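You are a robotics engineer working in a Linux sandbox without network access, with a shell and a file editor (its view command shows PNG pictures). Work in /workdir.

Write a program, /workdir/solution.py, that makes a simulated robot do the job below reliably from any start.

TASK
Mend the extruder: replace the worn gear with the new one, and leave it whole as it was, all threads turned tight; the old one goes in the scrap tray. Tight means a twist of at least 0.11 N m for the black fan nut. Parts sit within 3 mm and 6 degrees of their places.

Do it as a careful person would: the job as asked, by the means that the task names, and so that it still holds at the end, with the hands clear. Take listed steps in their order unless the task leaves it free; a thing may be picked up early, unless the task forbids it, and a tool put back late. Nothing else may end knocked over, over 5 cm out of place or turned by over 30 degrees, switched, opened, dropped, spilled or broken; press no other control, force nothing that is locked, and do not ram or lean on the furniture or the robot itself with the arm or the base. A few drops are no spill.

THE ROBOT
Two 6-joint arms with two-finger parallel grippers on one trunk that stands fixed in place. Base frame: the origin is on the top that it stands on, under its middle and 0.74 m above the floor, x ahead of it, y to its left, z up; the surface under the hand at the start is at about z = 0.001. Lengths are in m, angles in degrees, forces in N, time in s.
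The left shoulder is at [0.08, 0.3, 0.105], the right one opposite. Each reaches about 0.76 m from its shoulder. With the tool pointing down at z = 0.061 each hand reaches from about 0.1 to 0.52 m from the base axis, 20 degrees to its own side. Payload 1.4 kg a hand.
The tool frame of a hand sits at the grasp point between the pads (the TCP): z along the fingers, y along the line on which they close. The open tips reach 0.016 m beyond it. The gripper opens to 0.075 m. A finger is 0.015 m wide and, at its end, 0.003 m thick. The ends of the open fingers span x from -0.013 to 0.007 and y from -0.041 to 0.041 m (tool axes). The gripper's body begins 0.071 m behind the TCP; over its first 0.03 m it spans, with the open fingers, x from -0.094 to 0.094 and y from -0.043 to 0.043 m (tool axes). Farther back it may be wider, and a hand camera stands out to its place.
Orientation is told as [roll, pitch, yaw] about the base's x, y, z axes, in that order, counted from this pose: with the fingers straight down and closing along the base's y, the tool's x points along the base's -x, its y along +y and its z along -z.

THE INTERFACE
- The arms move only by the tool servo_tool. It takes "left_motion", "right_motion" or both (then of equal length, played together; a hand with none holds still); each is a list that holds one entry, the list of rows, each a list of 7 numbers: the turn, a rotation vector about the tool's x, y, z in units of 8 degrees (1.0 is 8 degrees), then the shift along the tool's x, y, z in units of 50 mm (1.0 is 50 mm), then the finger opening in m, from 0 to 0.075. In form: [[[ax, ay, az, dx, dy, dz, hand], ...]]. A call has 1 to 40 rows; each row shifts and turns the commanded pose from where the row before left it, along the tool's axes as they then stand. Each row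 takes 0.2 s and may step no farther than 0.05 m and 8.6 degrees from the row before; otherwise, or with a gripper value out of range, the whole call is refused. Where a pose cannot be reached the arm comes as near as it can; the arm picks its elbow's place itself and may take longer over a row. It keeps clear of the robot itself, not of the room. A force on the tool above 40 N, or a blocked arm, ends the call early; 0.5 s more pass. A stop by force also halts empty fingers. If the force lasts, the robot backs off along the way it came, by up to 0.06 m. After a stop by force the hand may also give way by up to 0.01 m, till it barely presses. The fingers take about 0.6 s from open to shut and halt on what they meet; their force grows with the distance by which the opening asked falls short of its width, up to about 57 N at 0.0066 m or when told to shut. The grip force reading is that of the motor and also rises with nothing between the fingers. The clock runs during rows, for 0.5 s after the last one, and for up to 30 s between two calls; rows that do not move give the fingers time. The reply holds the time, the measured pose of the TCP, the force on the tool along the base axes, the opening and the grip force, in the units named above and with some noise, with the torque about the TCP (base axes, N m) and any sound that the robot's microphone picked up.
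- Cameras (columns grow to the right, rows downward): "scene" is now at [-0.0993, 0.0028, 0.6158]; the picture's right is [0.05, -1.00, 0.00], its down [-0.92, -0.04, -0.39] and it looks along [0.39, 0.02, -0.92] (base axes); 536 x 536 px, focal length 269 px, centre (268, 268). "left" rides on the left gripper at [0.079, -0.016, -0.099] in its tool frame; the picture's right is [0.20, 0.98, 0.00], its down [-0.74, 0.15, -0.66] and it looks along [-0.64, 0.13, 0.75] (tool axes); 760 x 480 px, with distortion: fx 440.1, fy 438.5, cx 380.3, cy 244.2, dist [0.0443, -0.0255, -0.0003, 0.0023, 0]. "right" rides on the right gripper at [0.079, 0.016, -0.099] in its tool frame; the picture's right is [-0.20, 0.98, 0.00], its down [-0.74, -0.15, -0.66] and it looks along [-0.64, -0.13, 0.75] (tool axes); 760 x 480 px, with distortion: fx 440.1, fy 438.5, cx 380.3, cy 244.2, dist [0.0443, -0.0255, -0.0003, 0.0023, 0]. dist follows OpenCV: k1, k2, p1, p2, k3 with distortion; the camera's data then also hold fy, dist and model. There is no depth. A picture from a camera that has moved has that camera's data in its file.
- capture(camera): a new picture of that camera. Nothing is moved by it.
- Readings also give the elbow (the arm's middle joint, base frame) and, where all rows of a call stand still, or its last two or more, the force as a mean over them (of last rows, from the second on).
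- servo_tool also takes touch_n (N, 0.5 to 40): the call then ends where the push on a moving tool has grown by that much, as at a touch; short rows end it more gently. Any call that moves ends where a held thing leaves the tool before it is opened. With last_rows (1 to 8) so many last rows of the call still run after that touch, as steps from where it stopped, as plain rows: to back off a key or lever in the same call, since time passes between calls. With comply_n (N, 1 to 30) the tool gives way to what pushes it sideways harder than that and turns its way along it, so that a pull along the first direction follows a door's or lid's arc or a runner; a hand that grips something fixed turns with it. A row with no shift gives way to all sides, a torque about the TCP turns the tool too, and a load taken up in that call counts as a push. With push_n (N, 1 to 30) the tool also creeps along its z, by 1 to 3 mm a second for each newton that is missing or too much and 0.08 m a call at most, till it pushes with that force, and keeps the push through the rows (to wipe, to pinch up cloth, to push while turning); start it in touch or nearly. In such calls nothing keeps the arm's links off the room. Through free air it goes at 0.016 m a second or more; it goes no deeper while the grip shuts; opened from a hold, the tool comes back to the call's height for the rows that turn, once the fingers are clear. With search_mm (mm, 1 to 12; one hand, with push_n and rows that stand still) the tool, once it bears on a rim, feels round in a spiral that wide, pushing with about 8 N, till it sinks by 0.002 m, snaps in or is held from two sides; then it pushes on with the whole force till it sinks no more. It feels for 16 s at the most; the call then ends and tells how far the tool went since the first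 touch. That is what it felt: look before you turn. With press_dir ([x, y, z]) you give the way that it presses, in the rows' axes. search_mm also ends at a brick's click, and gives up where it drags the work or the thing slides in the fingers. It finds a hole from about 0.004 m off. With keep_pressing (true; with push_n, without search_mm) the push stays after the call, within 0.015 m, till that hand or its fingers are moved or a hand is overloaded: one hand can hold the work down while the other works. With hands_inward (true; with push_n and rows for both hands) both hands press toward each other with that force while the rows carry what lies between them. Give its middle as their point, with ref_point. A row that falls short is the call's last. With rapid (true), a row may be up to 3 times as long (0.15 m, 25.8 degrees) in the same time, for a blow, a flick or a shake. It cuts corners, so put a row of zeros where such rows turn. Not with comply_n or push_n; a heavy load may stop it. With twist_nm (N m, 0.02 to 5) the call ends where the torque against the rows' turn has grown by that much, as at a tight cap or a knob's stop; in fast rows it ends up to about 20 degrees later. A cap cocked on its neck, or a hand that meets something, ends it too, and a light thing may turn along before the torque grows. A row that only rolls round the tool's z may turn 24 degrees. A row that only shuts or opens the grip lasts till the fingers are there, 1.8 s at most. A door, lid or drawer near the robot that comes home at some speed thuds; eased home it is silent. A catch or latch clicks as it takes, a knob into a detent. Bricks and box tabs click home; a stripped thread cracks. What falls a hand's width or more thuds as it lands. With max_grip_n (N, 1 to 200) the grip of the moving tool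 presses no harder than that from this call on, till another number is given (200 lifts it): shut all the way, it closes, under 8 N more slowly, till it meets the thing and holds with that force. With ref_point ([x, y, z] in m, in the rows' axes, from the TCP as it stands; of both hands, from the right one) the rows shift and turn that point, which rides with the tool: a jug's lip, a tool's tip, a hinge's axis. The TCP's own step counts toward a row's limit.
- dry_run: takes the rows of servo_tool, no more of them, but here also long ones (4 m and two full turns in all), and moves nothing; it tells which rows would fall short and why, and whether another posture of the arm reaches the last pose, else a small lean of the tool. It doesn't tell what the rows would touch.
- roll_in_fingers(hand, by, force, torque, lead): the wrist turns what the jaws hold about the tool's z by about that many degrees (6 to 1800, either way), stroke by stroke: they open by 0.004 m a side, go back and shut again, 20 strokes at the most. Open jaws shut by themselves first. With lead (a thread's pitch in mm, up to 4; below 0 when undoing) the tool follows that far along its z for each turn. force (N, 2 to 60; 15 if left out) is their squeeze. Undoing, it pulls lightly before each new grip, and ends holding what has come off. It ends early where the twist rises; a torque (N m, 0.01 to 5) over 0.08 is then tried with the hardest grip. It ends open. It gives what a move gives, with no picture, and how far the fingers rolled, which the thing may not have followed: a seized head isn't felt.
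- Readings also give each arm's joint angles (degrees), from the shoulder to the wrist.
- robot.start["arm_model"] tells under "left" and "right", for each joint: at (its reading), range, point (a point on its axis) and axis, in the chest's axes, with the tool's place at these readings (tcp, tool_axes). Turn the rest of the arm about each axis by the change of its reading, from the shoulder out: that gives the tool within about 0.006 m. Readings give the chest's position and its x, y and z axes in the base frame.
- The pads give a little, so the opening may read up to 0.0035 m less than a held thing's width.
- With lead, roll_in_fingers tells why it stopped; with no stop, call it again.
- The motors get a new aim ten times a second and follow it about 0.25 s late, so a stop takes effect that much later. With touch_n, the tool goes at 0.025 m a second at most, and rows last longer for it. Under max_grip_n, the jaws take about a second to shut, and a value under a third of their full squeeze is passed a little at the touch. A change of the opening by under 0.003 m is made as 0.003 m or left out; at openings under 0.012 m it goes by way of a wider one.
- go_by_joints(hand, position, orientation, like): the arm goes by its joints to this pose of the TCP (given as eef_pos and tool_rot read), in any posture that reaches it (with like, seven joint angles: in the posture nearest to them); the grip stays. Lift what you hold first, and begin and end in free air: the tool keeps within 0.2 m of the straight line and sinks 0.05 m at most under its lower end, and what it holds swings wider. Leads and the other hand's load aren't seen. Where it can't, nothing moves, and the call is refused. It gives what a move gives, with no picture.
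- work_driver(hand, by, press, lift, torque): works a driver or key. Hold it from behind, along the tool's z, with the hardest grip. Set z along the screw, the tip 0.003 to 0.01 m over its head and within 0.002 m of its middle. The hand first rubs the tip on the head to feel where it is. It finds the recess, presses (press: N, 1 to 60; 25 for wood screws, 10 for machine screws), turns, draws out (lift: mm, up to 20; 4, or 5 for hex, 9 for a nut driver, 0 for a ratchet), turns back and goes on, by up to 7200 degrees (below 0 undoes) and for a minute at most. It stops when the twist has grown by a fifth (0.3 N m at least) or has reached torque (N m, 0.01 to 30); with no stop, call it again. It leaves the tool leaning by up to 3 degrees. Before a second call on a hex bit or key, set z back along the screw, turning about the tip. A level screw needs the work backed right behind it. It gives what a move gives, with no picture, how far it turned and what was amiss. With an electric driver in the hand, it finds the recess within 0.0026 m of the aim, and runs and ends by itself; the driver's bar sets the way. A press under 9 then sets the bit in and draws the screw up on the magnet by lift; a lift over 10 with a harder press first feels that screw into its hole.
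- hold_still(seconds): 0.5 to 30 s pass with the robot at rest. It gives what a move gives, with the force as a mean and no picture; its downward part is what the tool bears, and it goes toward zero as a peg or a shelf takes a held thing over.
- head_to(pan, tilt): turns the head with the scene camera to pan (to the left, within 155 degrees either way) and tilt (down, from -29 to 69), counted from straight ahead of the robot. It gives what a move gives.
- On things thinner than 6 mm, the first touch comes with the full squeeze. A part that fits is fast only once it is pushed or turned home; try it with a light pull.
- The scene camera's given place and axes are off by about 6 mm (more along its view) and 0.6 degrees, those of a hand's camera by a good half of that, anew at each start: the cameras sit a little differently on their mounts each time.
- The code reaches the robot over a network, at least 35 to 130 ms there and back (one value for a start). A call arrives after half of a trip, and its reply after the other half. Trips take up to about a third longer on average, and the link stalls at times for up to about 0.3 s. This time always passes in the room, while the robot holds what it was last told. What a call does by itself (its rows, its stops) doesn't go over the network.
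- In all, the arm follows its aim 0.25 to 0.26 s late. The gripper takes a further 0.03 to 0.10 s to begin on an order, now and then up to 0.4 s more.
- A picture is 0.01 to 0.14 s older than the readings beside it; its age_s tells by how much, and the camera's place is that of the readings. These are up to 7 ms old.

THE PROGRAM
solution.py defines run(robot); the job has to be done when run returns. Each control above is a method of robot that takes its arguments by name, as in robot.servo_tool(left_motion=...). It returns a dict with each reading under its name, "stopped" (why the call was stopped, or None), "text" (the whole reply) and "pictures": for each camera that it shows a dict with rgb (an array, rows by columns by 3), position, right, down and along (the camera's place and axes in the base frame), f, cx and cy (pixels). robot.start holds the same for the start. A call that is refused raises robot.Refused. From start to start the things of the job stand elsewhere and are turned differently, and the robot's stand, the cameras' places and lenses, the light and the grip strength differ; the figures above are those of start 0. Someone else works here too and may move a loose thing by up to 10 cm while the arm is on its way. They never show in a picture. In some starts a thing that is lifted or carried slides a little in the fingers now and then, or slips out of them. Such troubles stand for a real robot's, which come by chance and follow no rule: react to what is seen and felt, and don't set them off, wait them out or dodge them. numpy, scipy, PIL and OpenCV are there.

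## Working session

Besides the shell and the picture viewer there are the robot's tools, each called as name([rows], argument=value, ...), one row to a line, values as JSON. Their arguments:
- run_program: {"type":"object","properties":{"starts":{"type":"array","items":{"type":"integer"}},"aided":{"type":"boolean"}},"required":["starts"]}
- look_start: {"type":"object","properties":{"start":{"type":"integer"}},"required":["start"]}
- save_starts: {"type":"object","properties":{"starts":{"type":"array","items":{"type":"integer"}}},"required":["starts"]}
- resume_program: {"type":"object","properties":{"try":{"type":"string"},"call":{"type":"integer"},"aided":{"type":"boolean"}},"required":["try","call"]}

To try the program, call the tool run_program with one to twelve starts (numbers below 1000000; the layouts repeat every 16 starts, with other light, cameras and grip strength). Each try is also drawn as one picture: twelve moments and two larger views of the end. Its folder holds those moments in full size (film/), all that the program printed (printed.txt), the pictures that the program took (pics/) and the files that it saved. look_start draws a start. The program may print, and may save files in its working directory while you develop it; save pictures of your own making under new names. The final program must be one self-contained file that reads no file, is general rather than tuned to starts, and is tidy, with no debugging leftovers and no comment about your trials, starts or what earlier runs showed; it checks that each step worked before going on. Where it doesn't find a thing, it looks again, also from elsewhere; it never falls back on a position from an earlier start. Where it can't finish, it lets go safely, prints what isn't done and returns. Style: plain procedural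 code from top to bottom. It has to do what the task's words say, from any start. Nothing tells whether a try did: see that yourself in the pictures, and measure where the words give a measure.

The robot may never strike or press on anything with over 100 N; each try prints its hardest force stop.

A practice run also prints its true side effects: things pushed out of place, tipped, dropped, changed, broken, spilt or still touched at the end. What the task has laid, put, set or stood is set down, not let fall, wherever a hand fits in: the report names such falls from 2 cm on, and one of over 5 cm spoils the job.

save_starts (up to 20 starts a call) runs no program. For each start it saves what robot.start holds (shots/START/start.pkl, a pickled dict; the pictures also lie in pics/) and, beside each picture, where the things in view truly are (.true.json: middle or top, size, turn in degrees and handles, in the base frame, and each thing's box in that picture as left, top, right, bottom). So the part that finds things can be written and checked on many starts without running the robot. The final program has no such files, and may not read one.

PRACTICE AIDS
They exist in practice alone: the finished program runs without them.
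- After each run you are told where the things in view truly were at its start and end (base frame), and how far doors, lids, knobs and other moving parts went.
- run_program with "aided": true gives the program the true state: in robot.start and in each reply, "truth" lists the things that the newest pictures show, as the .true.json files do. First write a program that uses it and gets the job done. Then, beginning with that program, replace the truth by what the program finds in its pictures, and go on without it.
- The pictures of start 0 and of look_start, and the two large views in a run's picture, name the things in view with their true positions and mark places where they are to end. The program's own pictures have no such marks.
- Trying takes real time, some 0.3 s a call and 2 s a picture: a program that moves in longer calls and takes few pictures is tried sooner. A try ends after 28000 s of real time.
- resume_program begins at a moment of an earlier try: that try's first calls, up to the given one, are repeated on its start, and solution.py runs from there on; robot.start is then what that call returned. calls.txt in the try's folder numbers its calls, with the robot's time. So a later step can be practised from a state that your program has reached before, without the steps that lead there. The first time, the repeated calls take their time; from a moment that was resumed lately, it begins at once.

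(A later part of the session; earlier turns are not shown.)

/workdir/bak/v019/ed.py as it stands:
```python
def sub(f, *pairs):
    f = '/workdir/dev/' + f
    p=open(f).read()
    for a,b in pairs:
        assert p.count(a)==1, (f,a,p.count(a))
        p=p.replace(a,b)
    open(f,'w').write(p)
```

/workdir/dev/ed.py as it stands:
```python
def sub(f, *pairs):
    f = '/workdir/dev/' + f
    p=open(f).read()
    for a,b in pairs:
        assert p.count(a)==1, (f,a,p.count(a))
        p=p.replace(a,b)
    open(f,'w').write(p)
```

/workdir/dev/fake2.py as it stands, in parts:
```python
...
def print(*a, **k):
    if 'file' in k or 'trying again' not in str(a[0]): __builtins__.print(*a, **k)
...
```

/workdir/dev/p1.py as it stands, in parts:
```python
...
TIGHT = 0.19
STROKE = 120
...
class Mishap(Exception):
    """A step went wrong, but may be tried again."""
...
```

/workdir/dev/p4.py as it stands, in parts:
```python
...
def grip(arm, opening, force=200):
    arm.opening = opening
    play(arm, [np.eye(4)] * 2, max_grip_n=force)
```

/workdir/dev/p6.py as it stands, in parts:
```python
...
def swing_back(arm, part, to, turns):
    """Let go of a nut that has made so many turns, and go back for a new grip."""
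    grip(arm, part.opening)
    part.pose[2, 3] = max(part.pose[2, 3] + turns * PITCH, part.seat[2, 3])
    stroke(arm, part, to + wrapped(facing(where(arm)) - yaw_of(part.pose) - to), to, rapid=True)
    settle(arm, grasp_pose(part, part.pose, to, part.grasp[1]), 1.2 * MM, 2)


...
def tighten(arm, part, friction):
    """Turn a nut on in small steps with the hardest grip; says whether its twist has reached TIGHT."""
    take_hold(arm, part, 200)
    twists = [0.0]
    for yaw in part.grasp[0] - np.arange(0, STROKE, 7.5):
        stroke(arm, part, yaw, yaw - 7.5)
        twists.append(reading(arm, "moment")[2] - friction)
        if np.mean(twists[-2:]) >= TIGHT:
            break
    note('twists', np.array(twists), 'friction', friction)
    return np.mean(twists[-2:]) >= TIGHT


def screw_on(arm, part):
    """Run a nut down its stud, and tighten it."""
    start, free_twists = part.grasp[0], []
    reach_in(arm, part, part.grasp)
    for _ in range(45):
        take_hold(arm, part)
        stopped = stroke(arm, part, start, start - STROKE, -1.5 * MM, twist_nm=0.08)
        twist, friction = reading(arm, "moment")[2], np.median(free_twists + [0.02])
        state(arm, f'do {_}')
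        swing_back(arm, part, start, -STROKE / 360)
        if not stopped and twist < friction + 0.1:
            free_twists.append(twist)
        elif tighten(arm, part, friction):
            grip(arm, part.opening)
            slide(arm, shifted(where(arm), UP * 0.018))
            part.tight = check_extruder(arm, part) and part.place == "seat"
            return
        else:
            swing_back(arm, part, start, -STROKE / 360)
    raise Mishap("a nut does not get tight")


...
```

```bash
cd /workdir/dev; cat > _e.py <<'EOF'
from ed import sub
sub('p6.py',
('''says whether its twist has reached TIGHT."""''','''returns the twist that it has reached."""'''),
('''    return np.mean(twists[-2:]) >= TIGHT
''','''    return np.mean(twists[-2:])
'''),
('''            free_twists.append(twist)
        elif tighten(arm, part, friction):
            grip(arm, part.opening)
''','''            free_twists.append(twist)
            continue
        twist = tighten(arm, part, friction)
        if twist >= TIGHT:
            print(f"The {part.name} is turned to {twist:.2f} N m.")
            grip(arm, part.opening)
'''),
('''            return
        else:
            swing_back(arm, part, start, -STROKE / 360)
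    raise Mishap("a nut does not get tight")''','''            return
        swing_back(arm, part, start, -STROKE / 360)
    raise Mishap("a nut does not get tight")'''))
EOF
python3 _e.py; for s in 141 142 148 149; do echo $s $(ls ../runs/020_start$s | grep state_ | sed 's/state_//; s/.pkl//' | sort -n | tr '\n' ' '); done; grep -h "DONE" ../runs/020_start141/log.txt | sed -n 8,10p; grep -h "DONE" ../runs/020_start142/log.txt | tail -2;  grep -h "DONE" ../runs/020_start148/log.txt | sed -n 9,12p; for a in "141 413" "141 414" "142 685" "148 527" "149 484"; do set -- $a; grep "^$2 " ../runs/020_start$1/calls.txt; done; timeout 280 python3 fake.py "(0,)" | tail -4;  timeout 280 python3 fake2.py "(1,)" | tail -6
```

```text
141 25 143 264 293 315 338 359 390 414 1005 1067 1089 1111 1134 1163 1295 1458
142 33 147 259 283 307 330 353 401 425 559 642 667
148 21 145 260 284 307 329 347 375 427 509 640 662 687 712 736 1088 1213
149 21 129 238 263 289 315 339 377 401 484 812 1146 1170 1194 1217 1371 1495
[390 738] DONE bearing table
[414 773] DONE worn gear tray
[1005 2267] DONE new gear seat
[642 1083] DONE bearing seat
[667 1121] DONE cover seat
[427 808] DONE worn gear tray
[509 963] DONE new gear seat
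[640 1205] DONE bearing seat
[662 1247] DONE cover seat
413 773.2 s servo_tool
414 773.3 s capture
685 1150.8 s servo_tool
527 993.4 s servo_tool
484 906.1 s capture
   left
   sim 511s cpu 17s calls 252 pics 93 slack 2.6
   [(-55, 0), (-55, 0), (-50, 0), (0, 6), (0, 6), (0, 6), (0, 6), (5, 6), (5, 6), ('tray', 0)]
   [(0, 130), (50, 150), (-60, 110), (90, 190), (10, 190), (-70, -100), (-90, -20)]
   heat sink down tilt 90 askew -0
   heat sink down tilt 0 askew 14
   fan down tilt 90 askew 0
   fan down tilt 0 askew 8
   far nut down tilt 0 askew 10
   near nut down tilt 0 askew 10
```

```bash
cd /workdir; ls; ls dev bak runs | head -150
```

```text
bak
dev
log.txt
pics
runs
shots
solution.py
start0
bak:
v013
v015
v016
v017
v018
v019

dev:
_e.py
_t.py
ba1.py
ba7.pkl
build.py
core.py
dbg.py
drops.py
e1.py
e10.py
e11.py
e13.py
e14.py
e15.py
e16.py
e17.py
e18.py
e2.py
e3.py
e4.py
e5.py
e6.py
e7.py
e8.py
e9.py
ed.py
fake.py
fake2.py
fing.pkl
fing.py
fing2.py
fing3.py
fing4.py
gearcol.pkl
inside.py
inside2.py
kfit.py
kfit2.py
kin.py
lay.py
lg.sh
lib0.py
mk.py
mont.py
moved.py
off.py
p1.py
p2.py
p3.py
p4.py
p5.py
p6.py
t1.py
t10.py
t11.py
t12.py
t13.py
t14.py
t15.py
t16.py
t17.py
t18.py
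t19.py
t2.py
t20.py
t21.py
t22.py
t23.py
t24.py
t25.py
t26.py
t27.py
t3.py
t4.py
t5.py
t6.py
t7.py
t8.py
t9.py
vis0.py

runs:
002_start0
003_start0
004_start7
005_start7
006_start7
007_start7
008_start3
009_start6
010_start4
010_start7
011_start20
011_start25
011_start35
011_start4
011_start40
011_start7
012_start16
012_start17
012_start18
012_start19
012_start20
012_start21
012_start22
012_start23
012_start24
012_start25
012_start27
012_start29
013_start32
013_start33
013_start34
013_start36
013_start38
013_start39
013_start41
013_start45
013_start46
013_start47
013_start51
013_start56
014_start19
014_start21
014_start23
014_start24
014_start25
014_start36
014_start39
014_start46
015_start64
015_start65
015_start66
015_start67
015_start68
015_start70
015_start71
015_start72
015_start73
015_start76
015_start77
```

```bash
cd /workdir; cat dev/mk.py; wc -l dev/p?.py; cat dev/e14.py dev/e15.py dev/e17.py
```

```text
#!/usr/bin/env python3
"""mk.py dev [extra.py] [run call]  |  mk.py final"""
import sys, re, base64, os
a = sys.argv[1:]
parts = [open(f'/workdir/dev/p{k}.py').read().rstrip('\n') for k in range(1, 7)]
src = '\n\n\n'.join(parts) + '\n'
if a[0] == 'final':
    out = []
    for l in src.split('\n'):
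        if re.match(r'\s*(if [^:]*: )?(note|draw|state|truth|checkpoint)\(', l) or 'Counting(' in l:
            continue
        out.append(l)
    src = '\n'.join(out)
    assert not re.search(r'\b(note|draw|state|truth|checkpoint)\(', src), re.search(r'.*\b(note|draw|state|truth|checkpoint)\(.*', src).group(0)
else:
    src += '\n\n' + open('/workdir/dev/dbg.py').read()
    rest = a[1:]
    if rest and rest[-1].isdigit():
        call, run = rest.pop(), rest.pop()
        src += f"\nRESUME_CALL={call}\nRESUME_STATE={base64.b64encode(open(f'/workdir/runs/{run}/state_{call}.pkl','rb').read())!r}\n"
    for e in rest:
        src += '\n\n' + open(f'/workdir/dev/{e}.py').read()
compile(src, 'solution.py', 'exec')
open('/workdir/solution.py', 'w').write(src)
print(len(src.split('\n')), 'lines')
  268 dev/p1.py
  256 dev/p2.py
  238 dev/p3.py
  236 dev/p4.py
  419 dev/p5.py
  652 dev/p6.py
 2069 total
# experiment: let go of the held part at random rows of carries
_play, _carry = play, carry
DBG.slip, DBG.slips, DBG.rng = None, 0, None
SLIP_P, SLIP_MAX = 0.4, 6
def carry(arm, part):
    _carry(arm, part)
    if DBG.rng is None: DBG.rng = np.random.default_rng(int(abs(job.extruder[0, 3]) * 1e7))
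    DBG.slip = int(DBG.rng.integers(3, 50)) if DBG.rng.random() < SLIP_P and DBG.slips < SLIP_MAX and not getattr(part, 'slipped', 0) else None
def play(arm, path, **options):
    if arm.held and DBG.slip is not None and not options.get('search_mm'):
        if DBG.slip < len(path) - 1:
            k, DBG.slip = DBG.slip, None
            if k: _play(arm, path[:k + 1], **options)
            held, arm.held = arm.held, None
            note('SLIP', held.name, rel(where(arm) @ arm.hold)); DBG.slips += 1; held.slipped = 1
            grip(arm, held.opening); job.reply = job.robot.hold_still(seconds=0.5); grip(arm, 0.0, GRIP); arm.held = held
            return _play(arm, [np.eye(4)] * 2)
        DBG.slip -= len(path) - 1
    return _play(arm, path, **options)
# experiment: drop parts beside the extruder or far off
_park, _thread_on = park, thread_on
def maybe_drop(arm, p):
    part = arm.held
    if DBG.rng.random() > p or getattr(part, 'slipped', 0) or DBG.slips >= SLIP_MAX or arm is not job.arms[0]: return
    DBG.slip = None
    def options():
        for _ in range(60):
            if part.round: point = apply(job.extruder, np.r_[DBG.rng.uniform((-.04, -.06), (.045, .06)), .135])
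            else: point = np.r_[job.extruder[:2, 3] + DBG.rng.uniform((-.2, -.28), (.13, .28)), .06]
            if not over(job.extruder, (.033, .033), point): yield eased(arm, hand_pose(point, bearing_of(arm, point), 6))
    T = first_good(options(), lambda T: min(slack(arm, T) / 4, gaps(apply(T, hand_points(arm, .05))).min() / .012))
    travel(arm, T); DBG.slip = 0; play(arm, [np.eye(4)] * 3)
def park(arm): maybe_drop(arm, .45 if arm.held.round else .2); _park(arm)
def thread_on(arm): maybe_drop(arm, .3 if arm.held.round else .15); _thread_on(arm)
SLIP_P, SLIP_MAX = 0.15, 5
# dev limit on a try's length
_search = search
def search(part):
    if job.reply['time_s'] > 3200: raise Trouble('dev time limit')
    _search(part)
```

```bash
cd /workdir; mkdir -p bak/v020; cp dev/p?.py bak/v020/; cat dev/dbg.py; cat dev/p6.py
```

```text
# ---- development helpers
import pickle, base64, os, time
np.set_printoptions(precision=2, suppress=True, linewidth=200)
import sys
LOGFILE = sys.stdout if os.path.exists('/workdir/dev/p1.py') and os.getcwd() == '/workdir/dev' else open('log.txt', 'w')
DBG = SimpleNamespace(n=0, calls=0, truth=[], pics=0)
def note(*a):
    print(f"[{DBG.calls} {job.reply.get('time_s'):.0f}]", *[(round(float(x), 3) if isinstance(x, (float, np.floating)) else x) for x in a], flush=True, file=LOGFILE)
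def overlay(view, edges, z=2, colour=(0, 255, 0)):
    im = cv2.resize(view.rgb, None, fx=z, fy=z, interpolation=cv2.INTER_CUBIC)
    uv = pixels(view, edges[:, :3])
    for u, ok in zip(uv * z + (z - 1) / 2, unmasked(view, uv)):
        cv2.circle(im, (int(round(u[0])), int(round(u[1]))), 1, colour if ok else (255, 0, 255), -1)
    return im
def draw(view, edges, tag=''):
    DBG.n += 1
    im = overlay(view, edges)
    if view.rgb.shape[1] > 700 and tag not in ('far',): im = im[:640, 440:1080]
    cv2.imwrite(f"fit_{DBG.calls:04d}_{DBG.n:03d}_{tag}.jpg", im[:, :, ::-1])
def rel(T):
    return (T[:3, 3] - job.extruder[:3, 3]) / MM
def state(arm, tag=''):
    T = where(arm); r = job.reply
    note(tag, 'tip', (tip_of(T) - job.extruder[:3, 3]) / MM, 'yaw %.1f' % facing(T), 'F', reading(arm, 'ft_force'), 'Mz', reading(arm, 'moment')[2], 'g', r[arm.side + '_grip_width'], r[arm.side + '_finger_force'], (r['stopped'] or '').replace('the force on the tool changed by as much as was asked', 'touch').split('; the c')[0][:90])
class Counting:
    def __init__(s, robot): s.r = robot; s.start = robot.start; s.Refused = robot.Refused
    def __getattr__(s, k):
        f = getattr(s.r, k)
        def g(**kw):
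            DBG.calls += 1
            r = f(**kw)
            if k == 'capture' and getattr(job, 'arm', None) is not None and LOGFILE is not sys.stdout: snapshot()
            if r.get('truth') is not None and k == 'capture': DBG.truth = r['truth']
            if k != 'capture':
                extra = [l for l in r['text'].split('\n') if l.strip() and not l.startswith(('left_', 'right_', 'chest', 'head', 'time_s', 'left joints', 'right joints')) and 'changed by as much' not in l]
                extra = [l for l in extra if 'the force on the tool changed' not in l]
                if extra: note('   >>', ' | '.join(extra)[:300])
            return r
        return g
def true_extruder():
    x, y = job.extruder[:2, 3]
    return np.array([round((x - .005) / .05) * .05 + .005, round((y - .0175) / .05) * .05 + .0175, 0])
def truth(part):
    for t in DBG.truth:
        if 'centre' in t and part.name.split()[-1] in t['name'].split()[-1:] and (part.kind != 'gear' or part.name == t['name']):
            note('     truth', t['name'], (np.array(t['centre']) - UP * part.height / 2 - true_extruder()) / MM, t['yaw'], t['tilt'])
SNAP = None
def snapshot():
    global SNAP
    if SNAP is None: SNAP = open('snaps.pkl', 'wb')
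    a = job.arm
    pickle.dump((DBG.calls, dict(parts=[(p.place, p.pose, p.tight) for p in job.parts], tray=job.tray, extruder=job.extruder, width=width(a), letdowns=job.letdowns, held=a.held and a.held.name,
        arm={k: v for k, v in vars(a).items() if k not in ('held', 'sightings')}, sightings=a.sightings[:5] + a.sightings[5:][-10:])), SNAP); SNAP.flush()
def checkpoint():
    d = {k: v for k, v in vars(job).items() if k not in ('robot',)}
    d['reply'] = {k: v for k, v in job.reply.items() if k != 'pictures'}
    pickle.dump(d, open(f"state_{DBG.calls}.pkl", "wb")); note('checkpoint', DBG.calls)
# ---------------------------------------------------------------- taking hold

def grasp_pose(part, P, yaw, lean):
    """The hand's pose for holding a part at P; yaw counts from the part's own x."""
    middle = part.height - part.bite / 2 + 0.006 * np.sin(lean * DEG)
    return P @ hand_pose(UP * middle, yaw, lean) @ pose(UP * part.bite / 2)


def seat_merit(arm, part, yaw, lean):
    """How well the arm reaches a part's seat and the top of the studs with this grasp."""
    seat = job.extruder @ part.seat
    turns = (0, STROKE / 2, STROKE) if part.kind == "nut" else (0,)
    return min(reach_of(arm, grasp_pose(part, seat, yaw - turn, lean), part.clear - seat[2, 3]) for turn in turns)


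def plan_grasps(arm):
    """Choose each part's grasp: plates by their sides, gears and bearing along the gap between the posts."""
    for part in job.parts:
        ahead = bearing_of(arm, job.extruder[:3, 3]) - yaw_of(job.extruder) + STROKE / 2
        yaws = {"nut": (ahead, ahead - 20, ahead + 20), "gear": (-55, 125), "bearing": (-50, 130)}.get(part.kind, (0,))
        grasps = [(yaw, lean) for lean in LEANS for yaw in yaws]
        part.grasp = first_good(grasps, lambda grasp: seat_merit(arm, part, *grasp))
        note('grasp', part.name, part.grasp)
        if part.grasp is None:
            raise Trouble(f"the seat of the {part.name} is out of reach")
        yaw, best = part.grasp
        leans = sorted(LEANS, key=lambda lean: abs(lean - best))
        part.leans = [lean for lean in leans if seat_merit(arm, part, yaw, lean) > 0.5] or [best]


def upright_grasps(arm, part, P):
    """Hand poses round a part that stands upright, which will also do at its seat."""
    yaws = bearing_of(arm, P[:3, 3]) - yaw_of(P) + np.array(TURNS) if part.round else part.grasp[:1]
    return (grasp_pose(part, P, yaw, lean) for lean in part.leans for yaw in yaws)


def slanting_grasp(part, P, yaw, lean):
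    """The hand's pose for holding a part that lies anyhow; a plate is taken near the edge that faces the hand."""
    T = hand_pose((0, 0, 0), yaw, lean)
    toward_hand = np.clip(-(inv(P) @ T)[:2, 2] / 0.6, -1, 1)
    middle = apply(P, (*toward_hand * max(part.half - 0.009, 0), part.height / 2))
    T = shifted(T, middle + T[:3, 2] * (0.006 if part.round else 0.0035))
    return shifted(T, UP * max(level_of(part, P) + 0.0015 - finger_level(T), 0))


def slanting_grasps(arm, part, P):
    if not part.round:
        yaws = [np.arctan2(y, x) / DEG + turn for x, y, z in P[:3, :3].T if abs(z) < 0.4 for turn in (90, -90)]
    elif abs(P[2, 2]) < 0.98:
        yaws = np.arctan2(P[1, 2], P[0, 2]) / DEG + np.array([0, 180, 90, -90, 20, -20, 160, -160])
    else:
        yaws = bearing_of(arm, P[:3, 3]) + np.array(TURNS)
    return (slanting_grasp(part, P, yaw, lean) for lean in (0, -12, 12, -24, 24, -34, 34, -40, 40, -48, 48) for yaw in yaws)


def grasps_of(arm, part, P):
    """Sets of hand poses round a part. With the first, it can be fitted or set down a quarter turn nearer upright."""
    if tilt_of(P) < 3:
        return upright_grasps(arm, part, P), slanting_grasps(arm, part, P)

    def askew(T):
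        angle = tilt_of(inv(P @ part.flip) @ T)
        return round(min(angle, 180 - angle) if part.reversible else angle)

    poses = [T for T in slanting_grasps(arm, part, P) if not grounded(T)]
    return sorted((T for T in poses if askew(T) < (57 if tilt_of(P) < 120 else 143)), key=askew), poses


def pick_merit(arm, part, T, short):
    """How well a pose does for a pick, with the fingers stopped short by so much; badly if the view is barred."""
    sight_line = line(apply(part.pose, part.middle), apply(T, CAMERA), 20)[2:, :3]
    fits = min(room(arm, shifted(T, UP * short), 0.035, part), 1)
    return fits * (0.3 if fits and gaps(sight_line, part).min() <= 0 else 1)


def plan_pick(part, arms):
    """The arm and hand pose for picking up a loose part, or None; in a tight spot, the fingers may stop short."""
    for short, least in ((0, 0.5), (0, 0.25), (0.008, 0.2)):
        for arm in arms:
            for options in grasps_of(arm, part, part.pose):
                best = first_good(options, lambda T: pick_merit(arm, part, T, short), least)
                if best is not None:
                    return arm, best
    return None


def make_room(part):
    """Free a part that the fingers cannot get at: carry a neighbour away, or else drag the part itself."""
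    for other in job.parts:
        gap = np.linalg.norm((footing(other, other.pose) - footing(part, part.pose))[:2]) - part.half - other.half
        if other is not part and other.place == "table" and not other.cleared and gap < 0.03 and plan_pick(other, job.arms):
            other.place, other.cleared = "astray", True
            note('CLEAR', other.name)
            bring(other, "table")
            return
    drag(part)


def drag(part):
    """Draw a part that is hemmed in toward the open, with the shut fingertips on its top."""
    place, ways = footing(part, part.pose), arc((0, 0, 0), 0.025, 12)[:, :3]
    top = np.r_[place[:2], corners_of(part, part.pose)[:, 2].max()]
    way = ways[gaps(place + ways + UP * 0.004, part).argmax()]
    for arm in job.arms:
        poses = (hand_pose(top, bearing_of(arm, top) + turn, lean)
                 for lean in (0, 12, -12, 24, -24, 36, -36, 46) for turn in TURNS)
        T = first_good(poses, lambda T: min(room(arm, shifted(T, way * s), 0.035, part, True) for s in (0, 0.5, 1)))
        if T is not None:
            note('DRAG', arm.side, part.name, way / MM)
            switch_to(arm)
            grip(arm, 0.003)
            travel(arm, shifted(T, UP * 0.035))
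            lower(arm, shifted(T, UP * -0.008))
            slide(arm, shifted(where(arm), way), 0.004, push_n=4, press_dir=(-where(arm)[2, :3]).tolist())
            return


def forget_dead_ends():
    for arm in job.arms:
        arm.dead_ends.clear()


def give_up_place(part, reason):
    job.letdowns.append(footing(part, part.pose))
    part.place = "lost"
    raise Mishap(reason)


def check_table(arm, part):
    """Look at a loose part from close by, and correct its pose."""
    view = look(arm)
    P = spot(part, view, footing(part, part.pose), 0.04)[0]
    truth(part)
    if P is None:
        give_up_place(part, f"the {part.name} is not where it was")
    take_note(part, P, view)


def close_in(arm, part, target, deeper=0.0):
    """Lower the open fingers round a part to a pose, or deeper; returns the height that is left."""
    above = shifted(target, UP * (corners_of(part, part.pose)[:, 2].max() + 0.005 - finger_level(target)))
    if slide(arm, above, touch_n=15):
        raise Mishap(f"the hand met something above the {part.name}")
    settle(arm, above, 0.8 * MM, 2)
    return lower(arm, shifted(target, UP * -deeper))


def take_hold(arm, part, force=GRIP):
    """Shut the fingers on a part, across it or end to end."""
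    across = abs((inv(where(arm)) @ part.pose)[1, 2]) < 0.7
    grip(arm, 0.0, force)
    arm.span = width(arm)
    if abs(arm.span - (2 * part.half if across else part.height) + MM) > 3 * MM:
        grip(arm, part.opening)
        raise Mishap(f"the fingers missed the {part.name}")


def carry(arm, part):
    """From now on the part rides in the fingers, which have squared and centred it."""
    hold = inv(where(arm)) @ part.pose
    across = hold[1, :3]
    side = across * ((1, 1, 0) if part.round and abs(across[2]) < 0.7 else abs(across) == abs(across).max())
    hold = turned(hold, np.cross(hold[:3, :3] @ side, (0, 1, 0)) / np.linalg.norm(side), apply(hold, part.middle))
    hold[1, 3] -= apply(hold, part.middle)[1]
    if part.round:
        hold = hold @ upright((0, 0, 0), facing(inv(hold)) - part.grasp[0])
    arm.held, arm.hold, arm.hold_seen = part, hold, False
    part.place, part.fell = "hand", False
    forget_dead_ends()


def release(arm, place):
    part, arm.held = arm.held, None
    part.place, part.pose = place, where(arm) @ arm.hold
    grip(arm, part.opening)


def over_seat(part, foot):
    """A part's pose straight above its seat."""
    return job.extruder @ pose(UP * (foot - part.seat[2, 3])) @ part.seat


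def draw_out(arm, part, foot):
    """Lift the hand straight up from a part's height, and on to where it is clear of the studs."""
    here = where(arm)
    stopped = slide(arm, shifted(here, UP * (part.clear - foot)), 0.005)
    return stopped or part.clear < HOVER and slide(arm, eased(arm, shifted(here, UP * (HOVER - foot))), 0.008)


def reach_in(arm, part, grasp):
    """Put the open fingers round a part that is on the extruder."""
    grip(arm, part.opening)
    above = eased(arm, grasp_pose(part, over_seat(part, HOVER), *grasp))
    travel(arm, above)
    if not check_extruder(arm, part):
        raise Mishap(f"the {part.name} is not on the extruder")
    if not settle(arm, above, 0.004, 0):
        travel(arm, above)
    settle(arm, above, MM)
    if part.clear < HOVER:
        slide(arm, grasp_pose(part, over_seat(part, part.clear), *grasp), 0.008)
        sight(arm, part)
    part.pose = over_seat(part, part.seat[2, 3] if part.place == "seat" else part.pose[2, 3])
    left = close_in(arm, part, grasp_pose(part, part.pose, *grasp))
    if left > 0.7 * part.bite:
        raise Mishap(f"the fingers did not get round the {part.name}")
    settle(arm, shifted(grasp_pose(part, part.pose, *grasp), UP * max(left, 0) * (part.kind == "gear")), tries=2)
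    state(arm, 'round ' + part.name)


def get_round(arm, part, grasp):
    """Put the open fingers round a loose part; where it lies flat, they first feel for the table just short of it."""
    T, level = part.pose @ grasp, level_of(part, part.pose)
    gap = finger_level(T) - level
    if abs(lean_of(part.pose)) > 1 or gap > 0.015 or part.place == "astray":
        close_in(arm, part, T)
        return
    short = 0 if part.place == "tray" or over(job.extruder, BOARD, footing(part, part.pose)) else 0.015
    close_in(arm, part, shifted(T, T[:3, 2] * (-short, -short, 0)), gap + 0.009)
    felt = finger_level(where(arm))
    note('level', felt / MM, 'believed', level / MM)
    if felt > max(level, TRAY_FLOOR if part.place == "tray" else FLOOR) + 0.007:
        raise Mishap(f"the fingers did not get round the {part.name}")
    before = part.pose = shifted(part.pose, UP * (felt - level))
    part.sure = True
    check_table(arm, part)
    if steps(before, part.pose, 0.006) > 2:
        raise Mishap(f"the {part.name} lies otherwise than it seemed")
    T, low = part.pose @ grasp, gap < 0.002
    if low:
        slide(arm, shifted(where(arm), UP * 0.005))
    slide(arm, shifted(T, UP * 0.0035 * low))
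    settle(arm, shifted(T, UP * 0.0035 * low), 0.8 * MM, 2)
    if low:
        lower(arm, shifted(T, -UP * MM))


def pick_loose(part):
    """Pick up a part from wherever it lies, with the arm that can get at it."""
    arms = sorted(job.arms, key=lambda arm: len(arm.dead_ends) // 3)
    for _ in range(3):
        plan = plan_pick(part, arms)
        if plan is None:
            forget_dead_ends()
            if count_near(job.letdowns, footing(part, part.pose)):
                make_room(part)
            give_up_place(part, f"the fingers cannot get at the {part.name}")
        arm, T = plan
        arms.sort(key=lambda other: other is not arm)
        switch_to(arm)
        grip(arm, part.opening + 0.004)
        grasp, believed = inv(part.pose) @ T, part.pose
        note('PICK', arm.side, part.name, part.place, 'tilt', tilt_of(part.pose), 'hand', wrapped(facing(T) - bearing_of(arm, T[:3, 3])), np.arcsin(T[2, 0]) / DEG)
< truncated lines 311-365 >
...")
    if stopped or draw_out(arm, part, foot_of(arm)):
        raise Mishap(f"the {part.name} does not come off")
    check_hold(arm, look(arm))


# ---------------------------------------------------------------- the nuts

def stroke(arm, part, start, end, lift=0.0, **options):
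    """Turn the hand round a nut from one yaw to another; returns why it was stopped."""
    shares = np.linspace(0, 1, int(abs(end - start) / (20 if options.get("rapid") else 8)) + 2)
    poses = [grasp_pose(part, shifted(part.pose, UP * lift * s), start + s * (end - start), part.grasp[1]) for s in shares]
    path = [read_of(arm, T) for T in poses]
    if options.get("rapid"):
        path.insert(0, read_pose(arm))
    return play(arm, path + path[-1:] * 3, **options)


def swing_back(arm, part, to, turns):
    """Let go of a nut that has made so many turns, and go back for a new grip."""
    grip(arm, part.opening)
    part.pose[2, 3] = max(part.pose[2, 3] + turns * PITCH, part.seat[2, 3])
    stroke(arm, part, to + wrapped(facing(where(arm)) - yaw_of(part.pose) - to), to, rapid=True)
    settle(arm, grasp_pose(part, part.pose, to, part.grasp[1]), 1.2 * MM, 2)


def unscrew(arm, part):
    """Undo a nut stroke by stroke under a light pull, until it follows the pull."""
    end, lean = part.grasp
    reach_in(arm, part, (end - STROKE, lean))
    part.tight = False
    for _ in range(45):
        take_hold(arm, part)
        hold, level = inv(where(arm)) @ part.pose, tip_of(where(arm))[2]
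        stroke(arm, part, end - STROKE, end, 3 * MM)
        state(arm, f'undo {_} rise %.1f' % ((tip_of(where(arm))[2] - level) / MM))
        if tip_of(where(arm))[2] - level > 2 * MM and not slide(arm, shifted(where(arm), UP * 4 * MM), touch_n=4):
            if tip_of(where(arm))[2] - level > 5 * MM:
                part.pose = where(arm) @ hold
                return
        swing_back(arm, part, end - STROKE, STROKE / 360)
    raise Mishap("a nut does not come off")


def tighten(arm, part, friction):
    """Turn a nut on in small steps with the hardest grip; returns the twist that it has reached."""
    take_hold(arm, part, 200)
    twists = [0.0]
    for yaw in part.grasp[0] - np.arange(0, STROKE, 7.5):
        stroke(arm, part, yaw, yaw - 7.5)
        twists.append(reading(arm, "moment")[2] - friction)
        if np.mean(twists[-2:]) >= TIGHT:
            break
    note('twists', np.array(twists), 'friction', friction)
    return np.mean(twists[-2:])


def screw_on(arm, part):
    """Run a nut down its stud, and tighten it."""
    start, free_twists = part.grasp[0], []
    reach_in(arm, part, part.grasp)
    for _ in range(45):
        take_hold(arm, part)
        stopped = stroke(arm, part, start, start - STROKE, -1.5 * MM, twist_nm=0.08)
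        twist, friction = reading(arm, "moment")[2], np.median(free_twists + [0.02])
        state(arm, f'do {_}')
        swing_back(arm, part, start, -STROKE / 360)
        if not stopped and twist < friction + 0.1:
            free_twists.append(twist)
            continue
        twist = tighten(arm, part, friction)
        if twist >= TIGHT:
            print(f"The {part.name} is turned to {twist:.2f} N m.")
            grip(arm, part.opening)
            slide(arm, shifted(where(arm), UP * 0.018))
            part.tight = check_extruder(arm, part) and part.place == "seat"
            return
        swing_back(arm, part, start, -STROKE / 360)
    raise Mishap("a nut does not get tight")


# ---------------------------------------------------------------- putting down

def set_down(arm, P):
    """Lower the held part to pose P until it stands, let go, and see where it is."""
    part = arm.held
    travel(arm, shifted(P @ inv(arm.hold), UP * 0.022))
    if arm.hold_seen:
        check_hold(arm, look(arm))
        if slack(arm, P @ inv(arm.hold)) < -1 or slide(arm, shifted(P @ inv(arm.hold), UP * 0.01), touch_n=15):
            raise Mishap(f"the {part.name} has shifted in the fingers")
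    height_known = arm.hold_seen and tilt_of(P @ inv(arm.hold)) > 155
    if lower(arm, shifted(P @ inv(arm.hold), UP * -0.012)) > (0.02 if height_known else 0.028):
        job.letdowns.append(footing(part, P))
        raise Mishap(f"something is in the way of the {part.name}")
    part.sure = arm.hold_seen and tilt_of(P) < 15
    release(arm, "table" if part.sure else "lost")
    part.pose = stood(part, flattened(part.pose, np.zeros(3)), footing(part, part.pose))
    slide(arm, shifted(where(arm), UP * 0.035))
    if part.sure:
        check_table(arm, part)
    else:
        search(part)


def ways_down(arm):
    """Poses at the origin in which the held part may be let go, the hand at yaw 0; the most upright come first."""
    part, ways = arm.held, []
    for lean in range(-54, 55, 2):
        P = hand_pose((0, 0, 0), 0, lean) @ arm.hold
        quarters, askew = round(tilt_of(P) / 90) % (2 if part.reversible else 4), abs(lean_of(P))
        P = stood(part, flattened(P, np.zeros(3)) if askew < 2 else P, np.zeros(3))
        if askew < (5 if quarters == 1 and not part.round else 18) and not grounded(shifted(P @ inv(arm.hold), UP * FLOOR)):
            ways.append((quarters, round(askew), abs(lean), P))
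    return [way[-1] for way in sorted(ways, key=lambda way: way[:3])]


def park(arm):
    """Stand the held part on a bare place of the table, as upright as the hand allows and ready to be taken again."""
    part, main = arm.held, job.arms[0]
    size = part.half * (1 if part.round else 1.4)
    places = job.bare[(job.bare[:, 3] > size + 0.008) & (gaps(job.bare[:, :3]) > size + 0.018), :3]
    places = places[(np.linalg.norm(places, axis=1) > MAST + 0.11) & ~over(job.tray, TRAY, places)]
    for point in job.letdowns:
        places = places[np.linalg.norm(places - point, axis=1) > size + 0.02]
    from_work, from_main, from_arm = (np.linalg.norm((places - point)[:, :2], axis=1)
                                      for point in (job.extruder[:3, 3], main.points[0], arm.points[0]))
    awkward = np.maximum(0.21 - places[:, 0], 0) + np.maximum(from_arm - 0.38, 0)
    places = places[np.argsort(np.abs(from_work - 0.13) + 0.7 * np.abs(from_main - 0.3) + awkward)]
    places = places[:120] if arm.hold_seen and arm is main else places[::5][:120]

    def merit(P):
        fits = room(arm, P @ inv(arm.hold), 0.04, part)
        if fits <= 0.25:
            return 0
        P = stood(part, flattened(P, np.zeros(3)), footing(part, P))
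        again = grasps_of(main, part, alike(part, P, P))[0]
        return min(fits, max([0.3] + [room(main, T, 0.04, part) for T in islice(again, 2 if tilt_of(P) < 3 else 12)]))

    ways, arm.held, P = ways_down(arm), None, None
    while ways and P is None:
        way = ways.pop(0)
        P = first_good((upright(point, bearing_of(arm, point) + turn) @ way for point in places for turn in TURNS), merit)
    arm.held = part
    if P is None:
        raise Trouble(f"there is no room to put the {part.name} down")
    note('park at', rel(P), yaw_of(P), 'tilt', tilt_of(P), 'hand', wrapped(facing(P @ inv(arm.hold)) - bearing_of(arm, P[:3, 3])), np.arcsin((P @ inv(arm.hold))[2, 0]) / DEG)
    set_down(arm, P)


def look_at_tray(arm):
    """See where the tray stands now."""
    points = search_places(job.tray[:3, 3])
    for _ in range(30):
        point = points.pop(0) if points else job.tray[:3, 3]
        T = viewpoint(arm, point)
        if T is not None:
            travel(arm, T)
            view = look(arm)
            mask_out(view, corners_of(arm.held, view.tool @ arm.hold), 6)
            tray = find_tray(view, point, 0.2, 2 * MM)
            if tray is not None:
                job.tray = tray
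                if np.linalg.norm(tray[:3, 3] - point) < 0.03:
                    return
                points.insert(0, tray[:3, 3])
    raise Trouble("the scrap tray is nowhere to be seen")


def scrap(arm):
    """Put the held part in the tray; it goes in aslant where the arm cannot stand it upright."""
    look_at_tray(arm)
    part = arm.held
    ways = [hand_pose((0, 0, 0), 0, lean) @ arm.hold for lean in range(0, 37, 6)]
    points = apply(job.tray, [(along, 0, TRAY_FLOOR) for along in (0, 0.02, -0.02)])
    options = (stood(part, upright(point, bearing_of(arm, point) + turn) @ way, point)
               for way in sorted(ways, key=lambda way: abs(lean_of(way))) for point in points for turn in TURNS)
    P = first_good(options, lambda P: room(arm, shifted(P @ inv(arm.hold), UP * 0.007), 0.03, part))
    if P is None:
        raise Trouble("the scrap tray is out of reach")
    note('scrap at', rel(P), tilt_of(P))
    set_down(arm, P)


def suits_seat(arm):
    """Whether the held part can be fitted as it lies in the fingers."""
    part, T = arm.held, job.extruder @ arm.held.seat @ inv(arm.hold)
    turned_by = wrapped(facing(inv(arm.hold)) - part.grasp[0])
    square = arm.hold_seen and abs(turned_by) < 20 and tilt_of(arm.hold) > 150
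    return square and reach_of(arm, T, part.clear - part.seat[2, 3]) > 0.25


def foot_of(arm):
    return (where(arm) @ arm.hold)[2, 3]


def feel_in(arm, until):
    """Feel round for the hole under a light push; says whether the held part's foot sank below a height."""
    before = where(arm) @ arm.hold
    play(arm, [np.eye(4)] * 3, push_n=5, search_mm=5, press_dir=(-where(arm)[2, :3]).tolist())
    state(arm, 'searched foot %.1f' % (foot_of(arm) / MM))
    return foot_of(arm) < until and np.linalg.norm((where(arm) @ arm.hold - before)[:2, 3]) < 0.005


def measure_hold(arm):
    view = sight(arm)
    if view is None:
        raise Mishap("the extruder cannot be made out")
    check_hold(arm, view)
    if not arm.hold_seen:
        raise Mishap(f"the {arm.held.name} cannot be made out in the fingers")


def thread_on(arm):
    """Slip the held part over its studs or the shaft, lower it as far as it goes, and let go."""
    part = arm.held
    caught = part.mouth - 0.004

    def at(foot):
        return over_seat(part, foot) @ inv(arm.hold)

    travel(arm, eased(arm, at(HOVER)))
    measure_hold(arm)
    if part.clear < HOVER:
        settle(arm, eased(arm, at(HOVER)), MM)
        slide(arm, at(part.clear), 0.008)
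        slide(arm, at(part.mouth + 0.006))
        measure_hold(arm)
    for _ in range(4):
        settle(arm, at(part.mouth + 0.003), 0.5 * MM)
        state(arm, 'at mouth')
        lower(arm, at(part.mouth - 0.007))
        if foot_of(arm) < caught or feel_in(arm, caught):
            break
        slide(arm, at(part.mouth + 0.006))
        measure_hold(arm)
    else:
        raise Mishap(f"the {part.name} does not slip on")
    if part.kind != "nut":
        for _ in range(2):
            lower(arm, shifted(where(arm), UP * (part.seat[2, 3] - 0.003 - foot_of(arm))))
            if foot_of(arm) < part.seat[2, 3] + 0.004 or feel_in(arm, part.seat[2, 3] + 0.004):
                break
    note('let go at', foot_of(arm) / MM)
    release(arm, "threaded")
    draw_out(arm, part, part.pose[2, 3])
    if not check_extruder(arm, part):
        raise Mishap(f"the {part.name} is not on the extruder")


# ---------------------------------------------------------------- the job

def back_off(arm):
    """After a mishap, draw the hand straight up; what does not come along is let go."""
    for _ in range(2):
        if not arm.held and width(arm) < OPEN - 0.01:
            grip(arm, max(arm.opening, width(arm) + 0.006))
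        here = where(arm)
        at_work = np.linalg.norm((tip_of(here) - job.extruder[:3, 3])[:2]) < 0.05
        rise = max(HOVER + 0.012 - tip_of(here)[2], 0.003) if at_work else 0.03
        try:
            if not slide(arm, eased(arm, shifted(here, UP * rise)), touch_n=10):
                return
            if arm.held and at_work:
                release(arm, "lost")
        except Mishap as mishap:
            print(mishap)


def in_place(part, goal):
    """Whether a part is at its goal for good: set down there, not fallen, and tight if it is a nut."""
    if goal == "seat" and part.kind == "nut":
        return part.tight
    return part.place == goal and (goal == "table" or not part.fell)


def bring(part, goal):
    """Bring a part to the table, the tray or its seat, from wherever it is."""
    main = job.arms[0]
    for attempt in range(24):
        try:
            if part.place == "lost":
                search(part)
            if part.place in ("seat", "threaded") and not in_place(part, goal):
                switch_to(main)
                (screw_on if goal == "seat" and part.kind == "nut" else pick_from_extruder)(main, part)
            elif part.place != "hand" and not in_place(part, goal):
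                pick_loose(part)
            if part.place == "hand":
                if goal == "seat" and job.arm is main and attempt % 4 != 3 and suits_seat(main):
                    thread_on(main)
                else:
                    (scrap if goal == "tray" else park)(job.arm)
            if in_place(part, goal):
                note('DONE', part.name, goal); checkpoint()
                return
        except Mishap as mishap:
            print(f"{mishap}; trying again")
            note('MISHAP', str(mishap))
            back_off(job.arm)
    raise Trouble(f"the {part.name} could not be brought to the {goal}")


def leave(arm):
    """Put down what the hand holds, and take it clear of the work."""
    for attempt in range(5):
        try:
            back_off(arm)
            if arm.held and attempt < 3:
                park(arm)
            elif arm.held:
                lower(arm, shifted(where(arm), UP * (FLOOR - foot_of(arm))))
                release(arm, "lost")
                back_off(arm)
            travel(arm, arm.aside)
            return
        except Exception as problem:
            print(f"the hand is not yet clear: {problem}")


def run(robot):
    job.robot, job.reply, job.letdowns, job.arm = robot, robot.start, [], None
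    job.robot = Counting(robot)
    to_do = [("extruder", "view")]
    try:
        left, right = make_arm("left"), make_arm("right")
        spread_arms((left, right))
        survey()
        job.arms = (left, right) if job.extruder[1, 3] > -0.007 else (right, left)
        job.arm = job.arms[0]
        new, worn, *stack = job.parts
        to_do = [(new, "table")] + [(part, "table") for part in stack[::-1]] + [(worn, "tray"), (new, "seat")]
        to_do += [(part, "seat") for part in stack]
        calibrate(job.arm)
        plan_grasps(job.arm)
        while to_do:
            bring(*to_do[0])
            to_do.pop(0)
        print("The extruder is mended.")
    except Exception as problem:
        note('EXC', __import__('traceback').format_exc())
        left_undone = ", ".join(f"{getattr(part, 'name', part)} to {goal}" for part, goal in to_do)
        print(f"Stopped: {problem}. Not done: {left_undone}.")
    if job.arm is not None:
        leave(job.arm)
```

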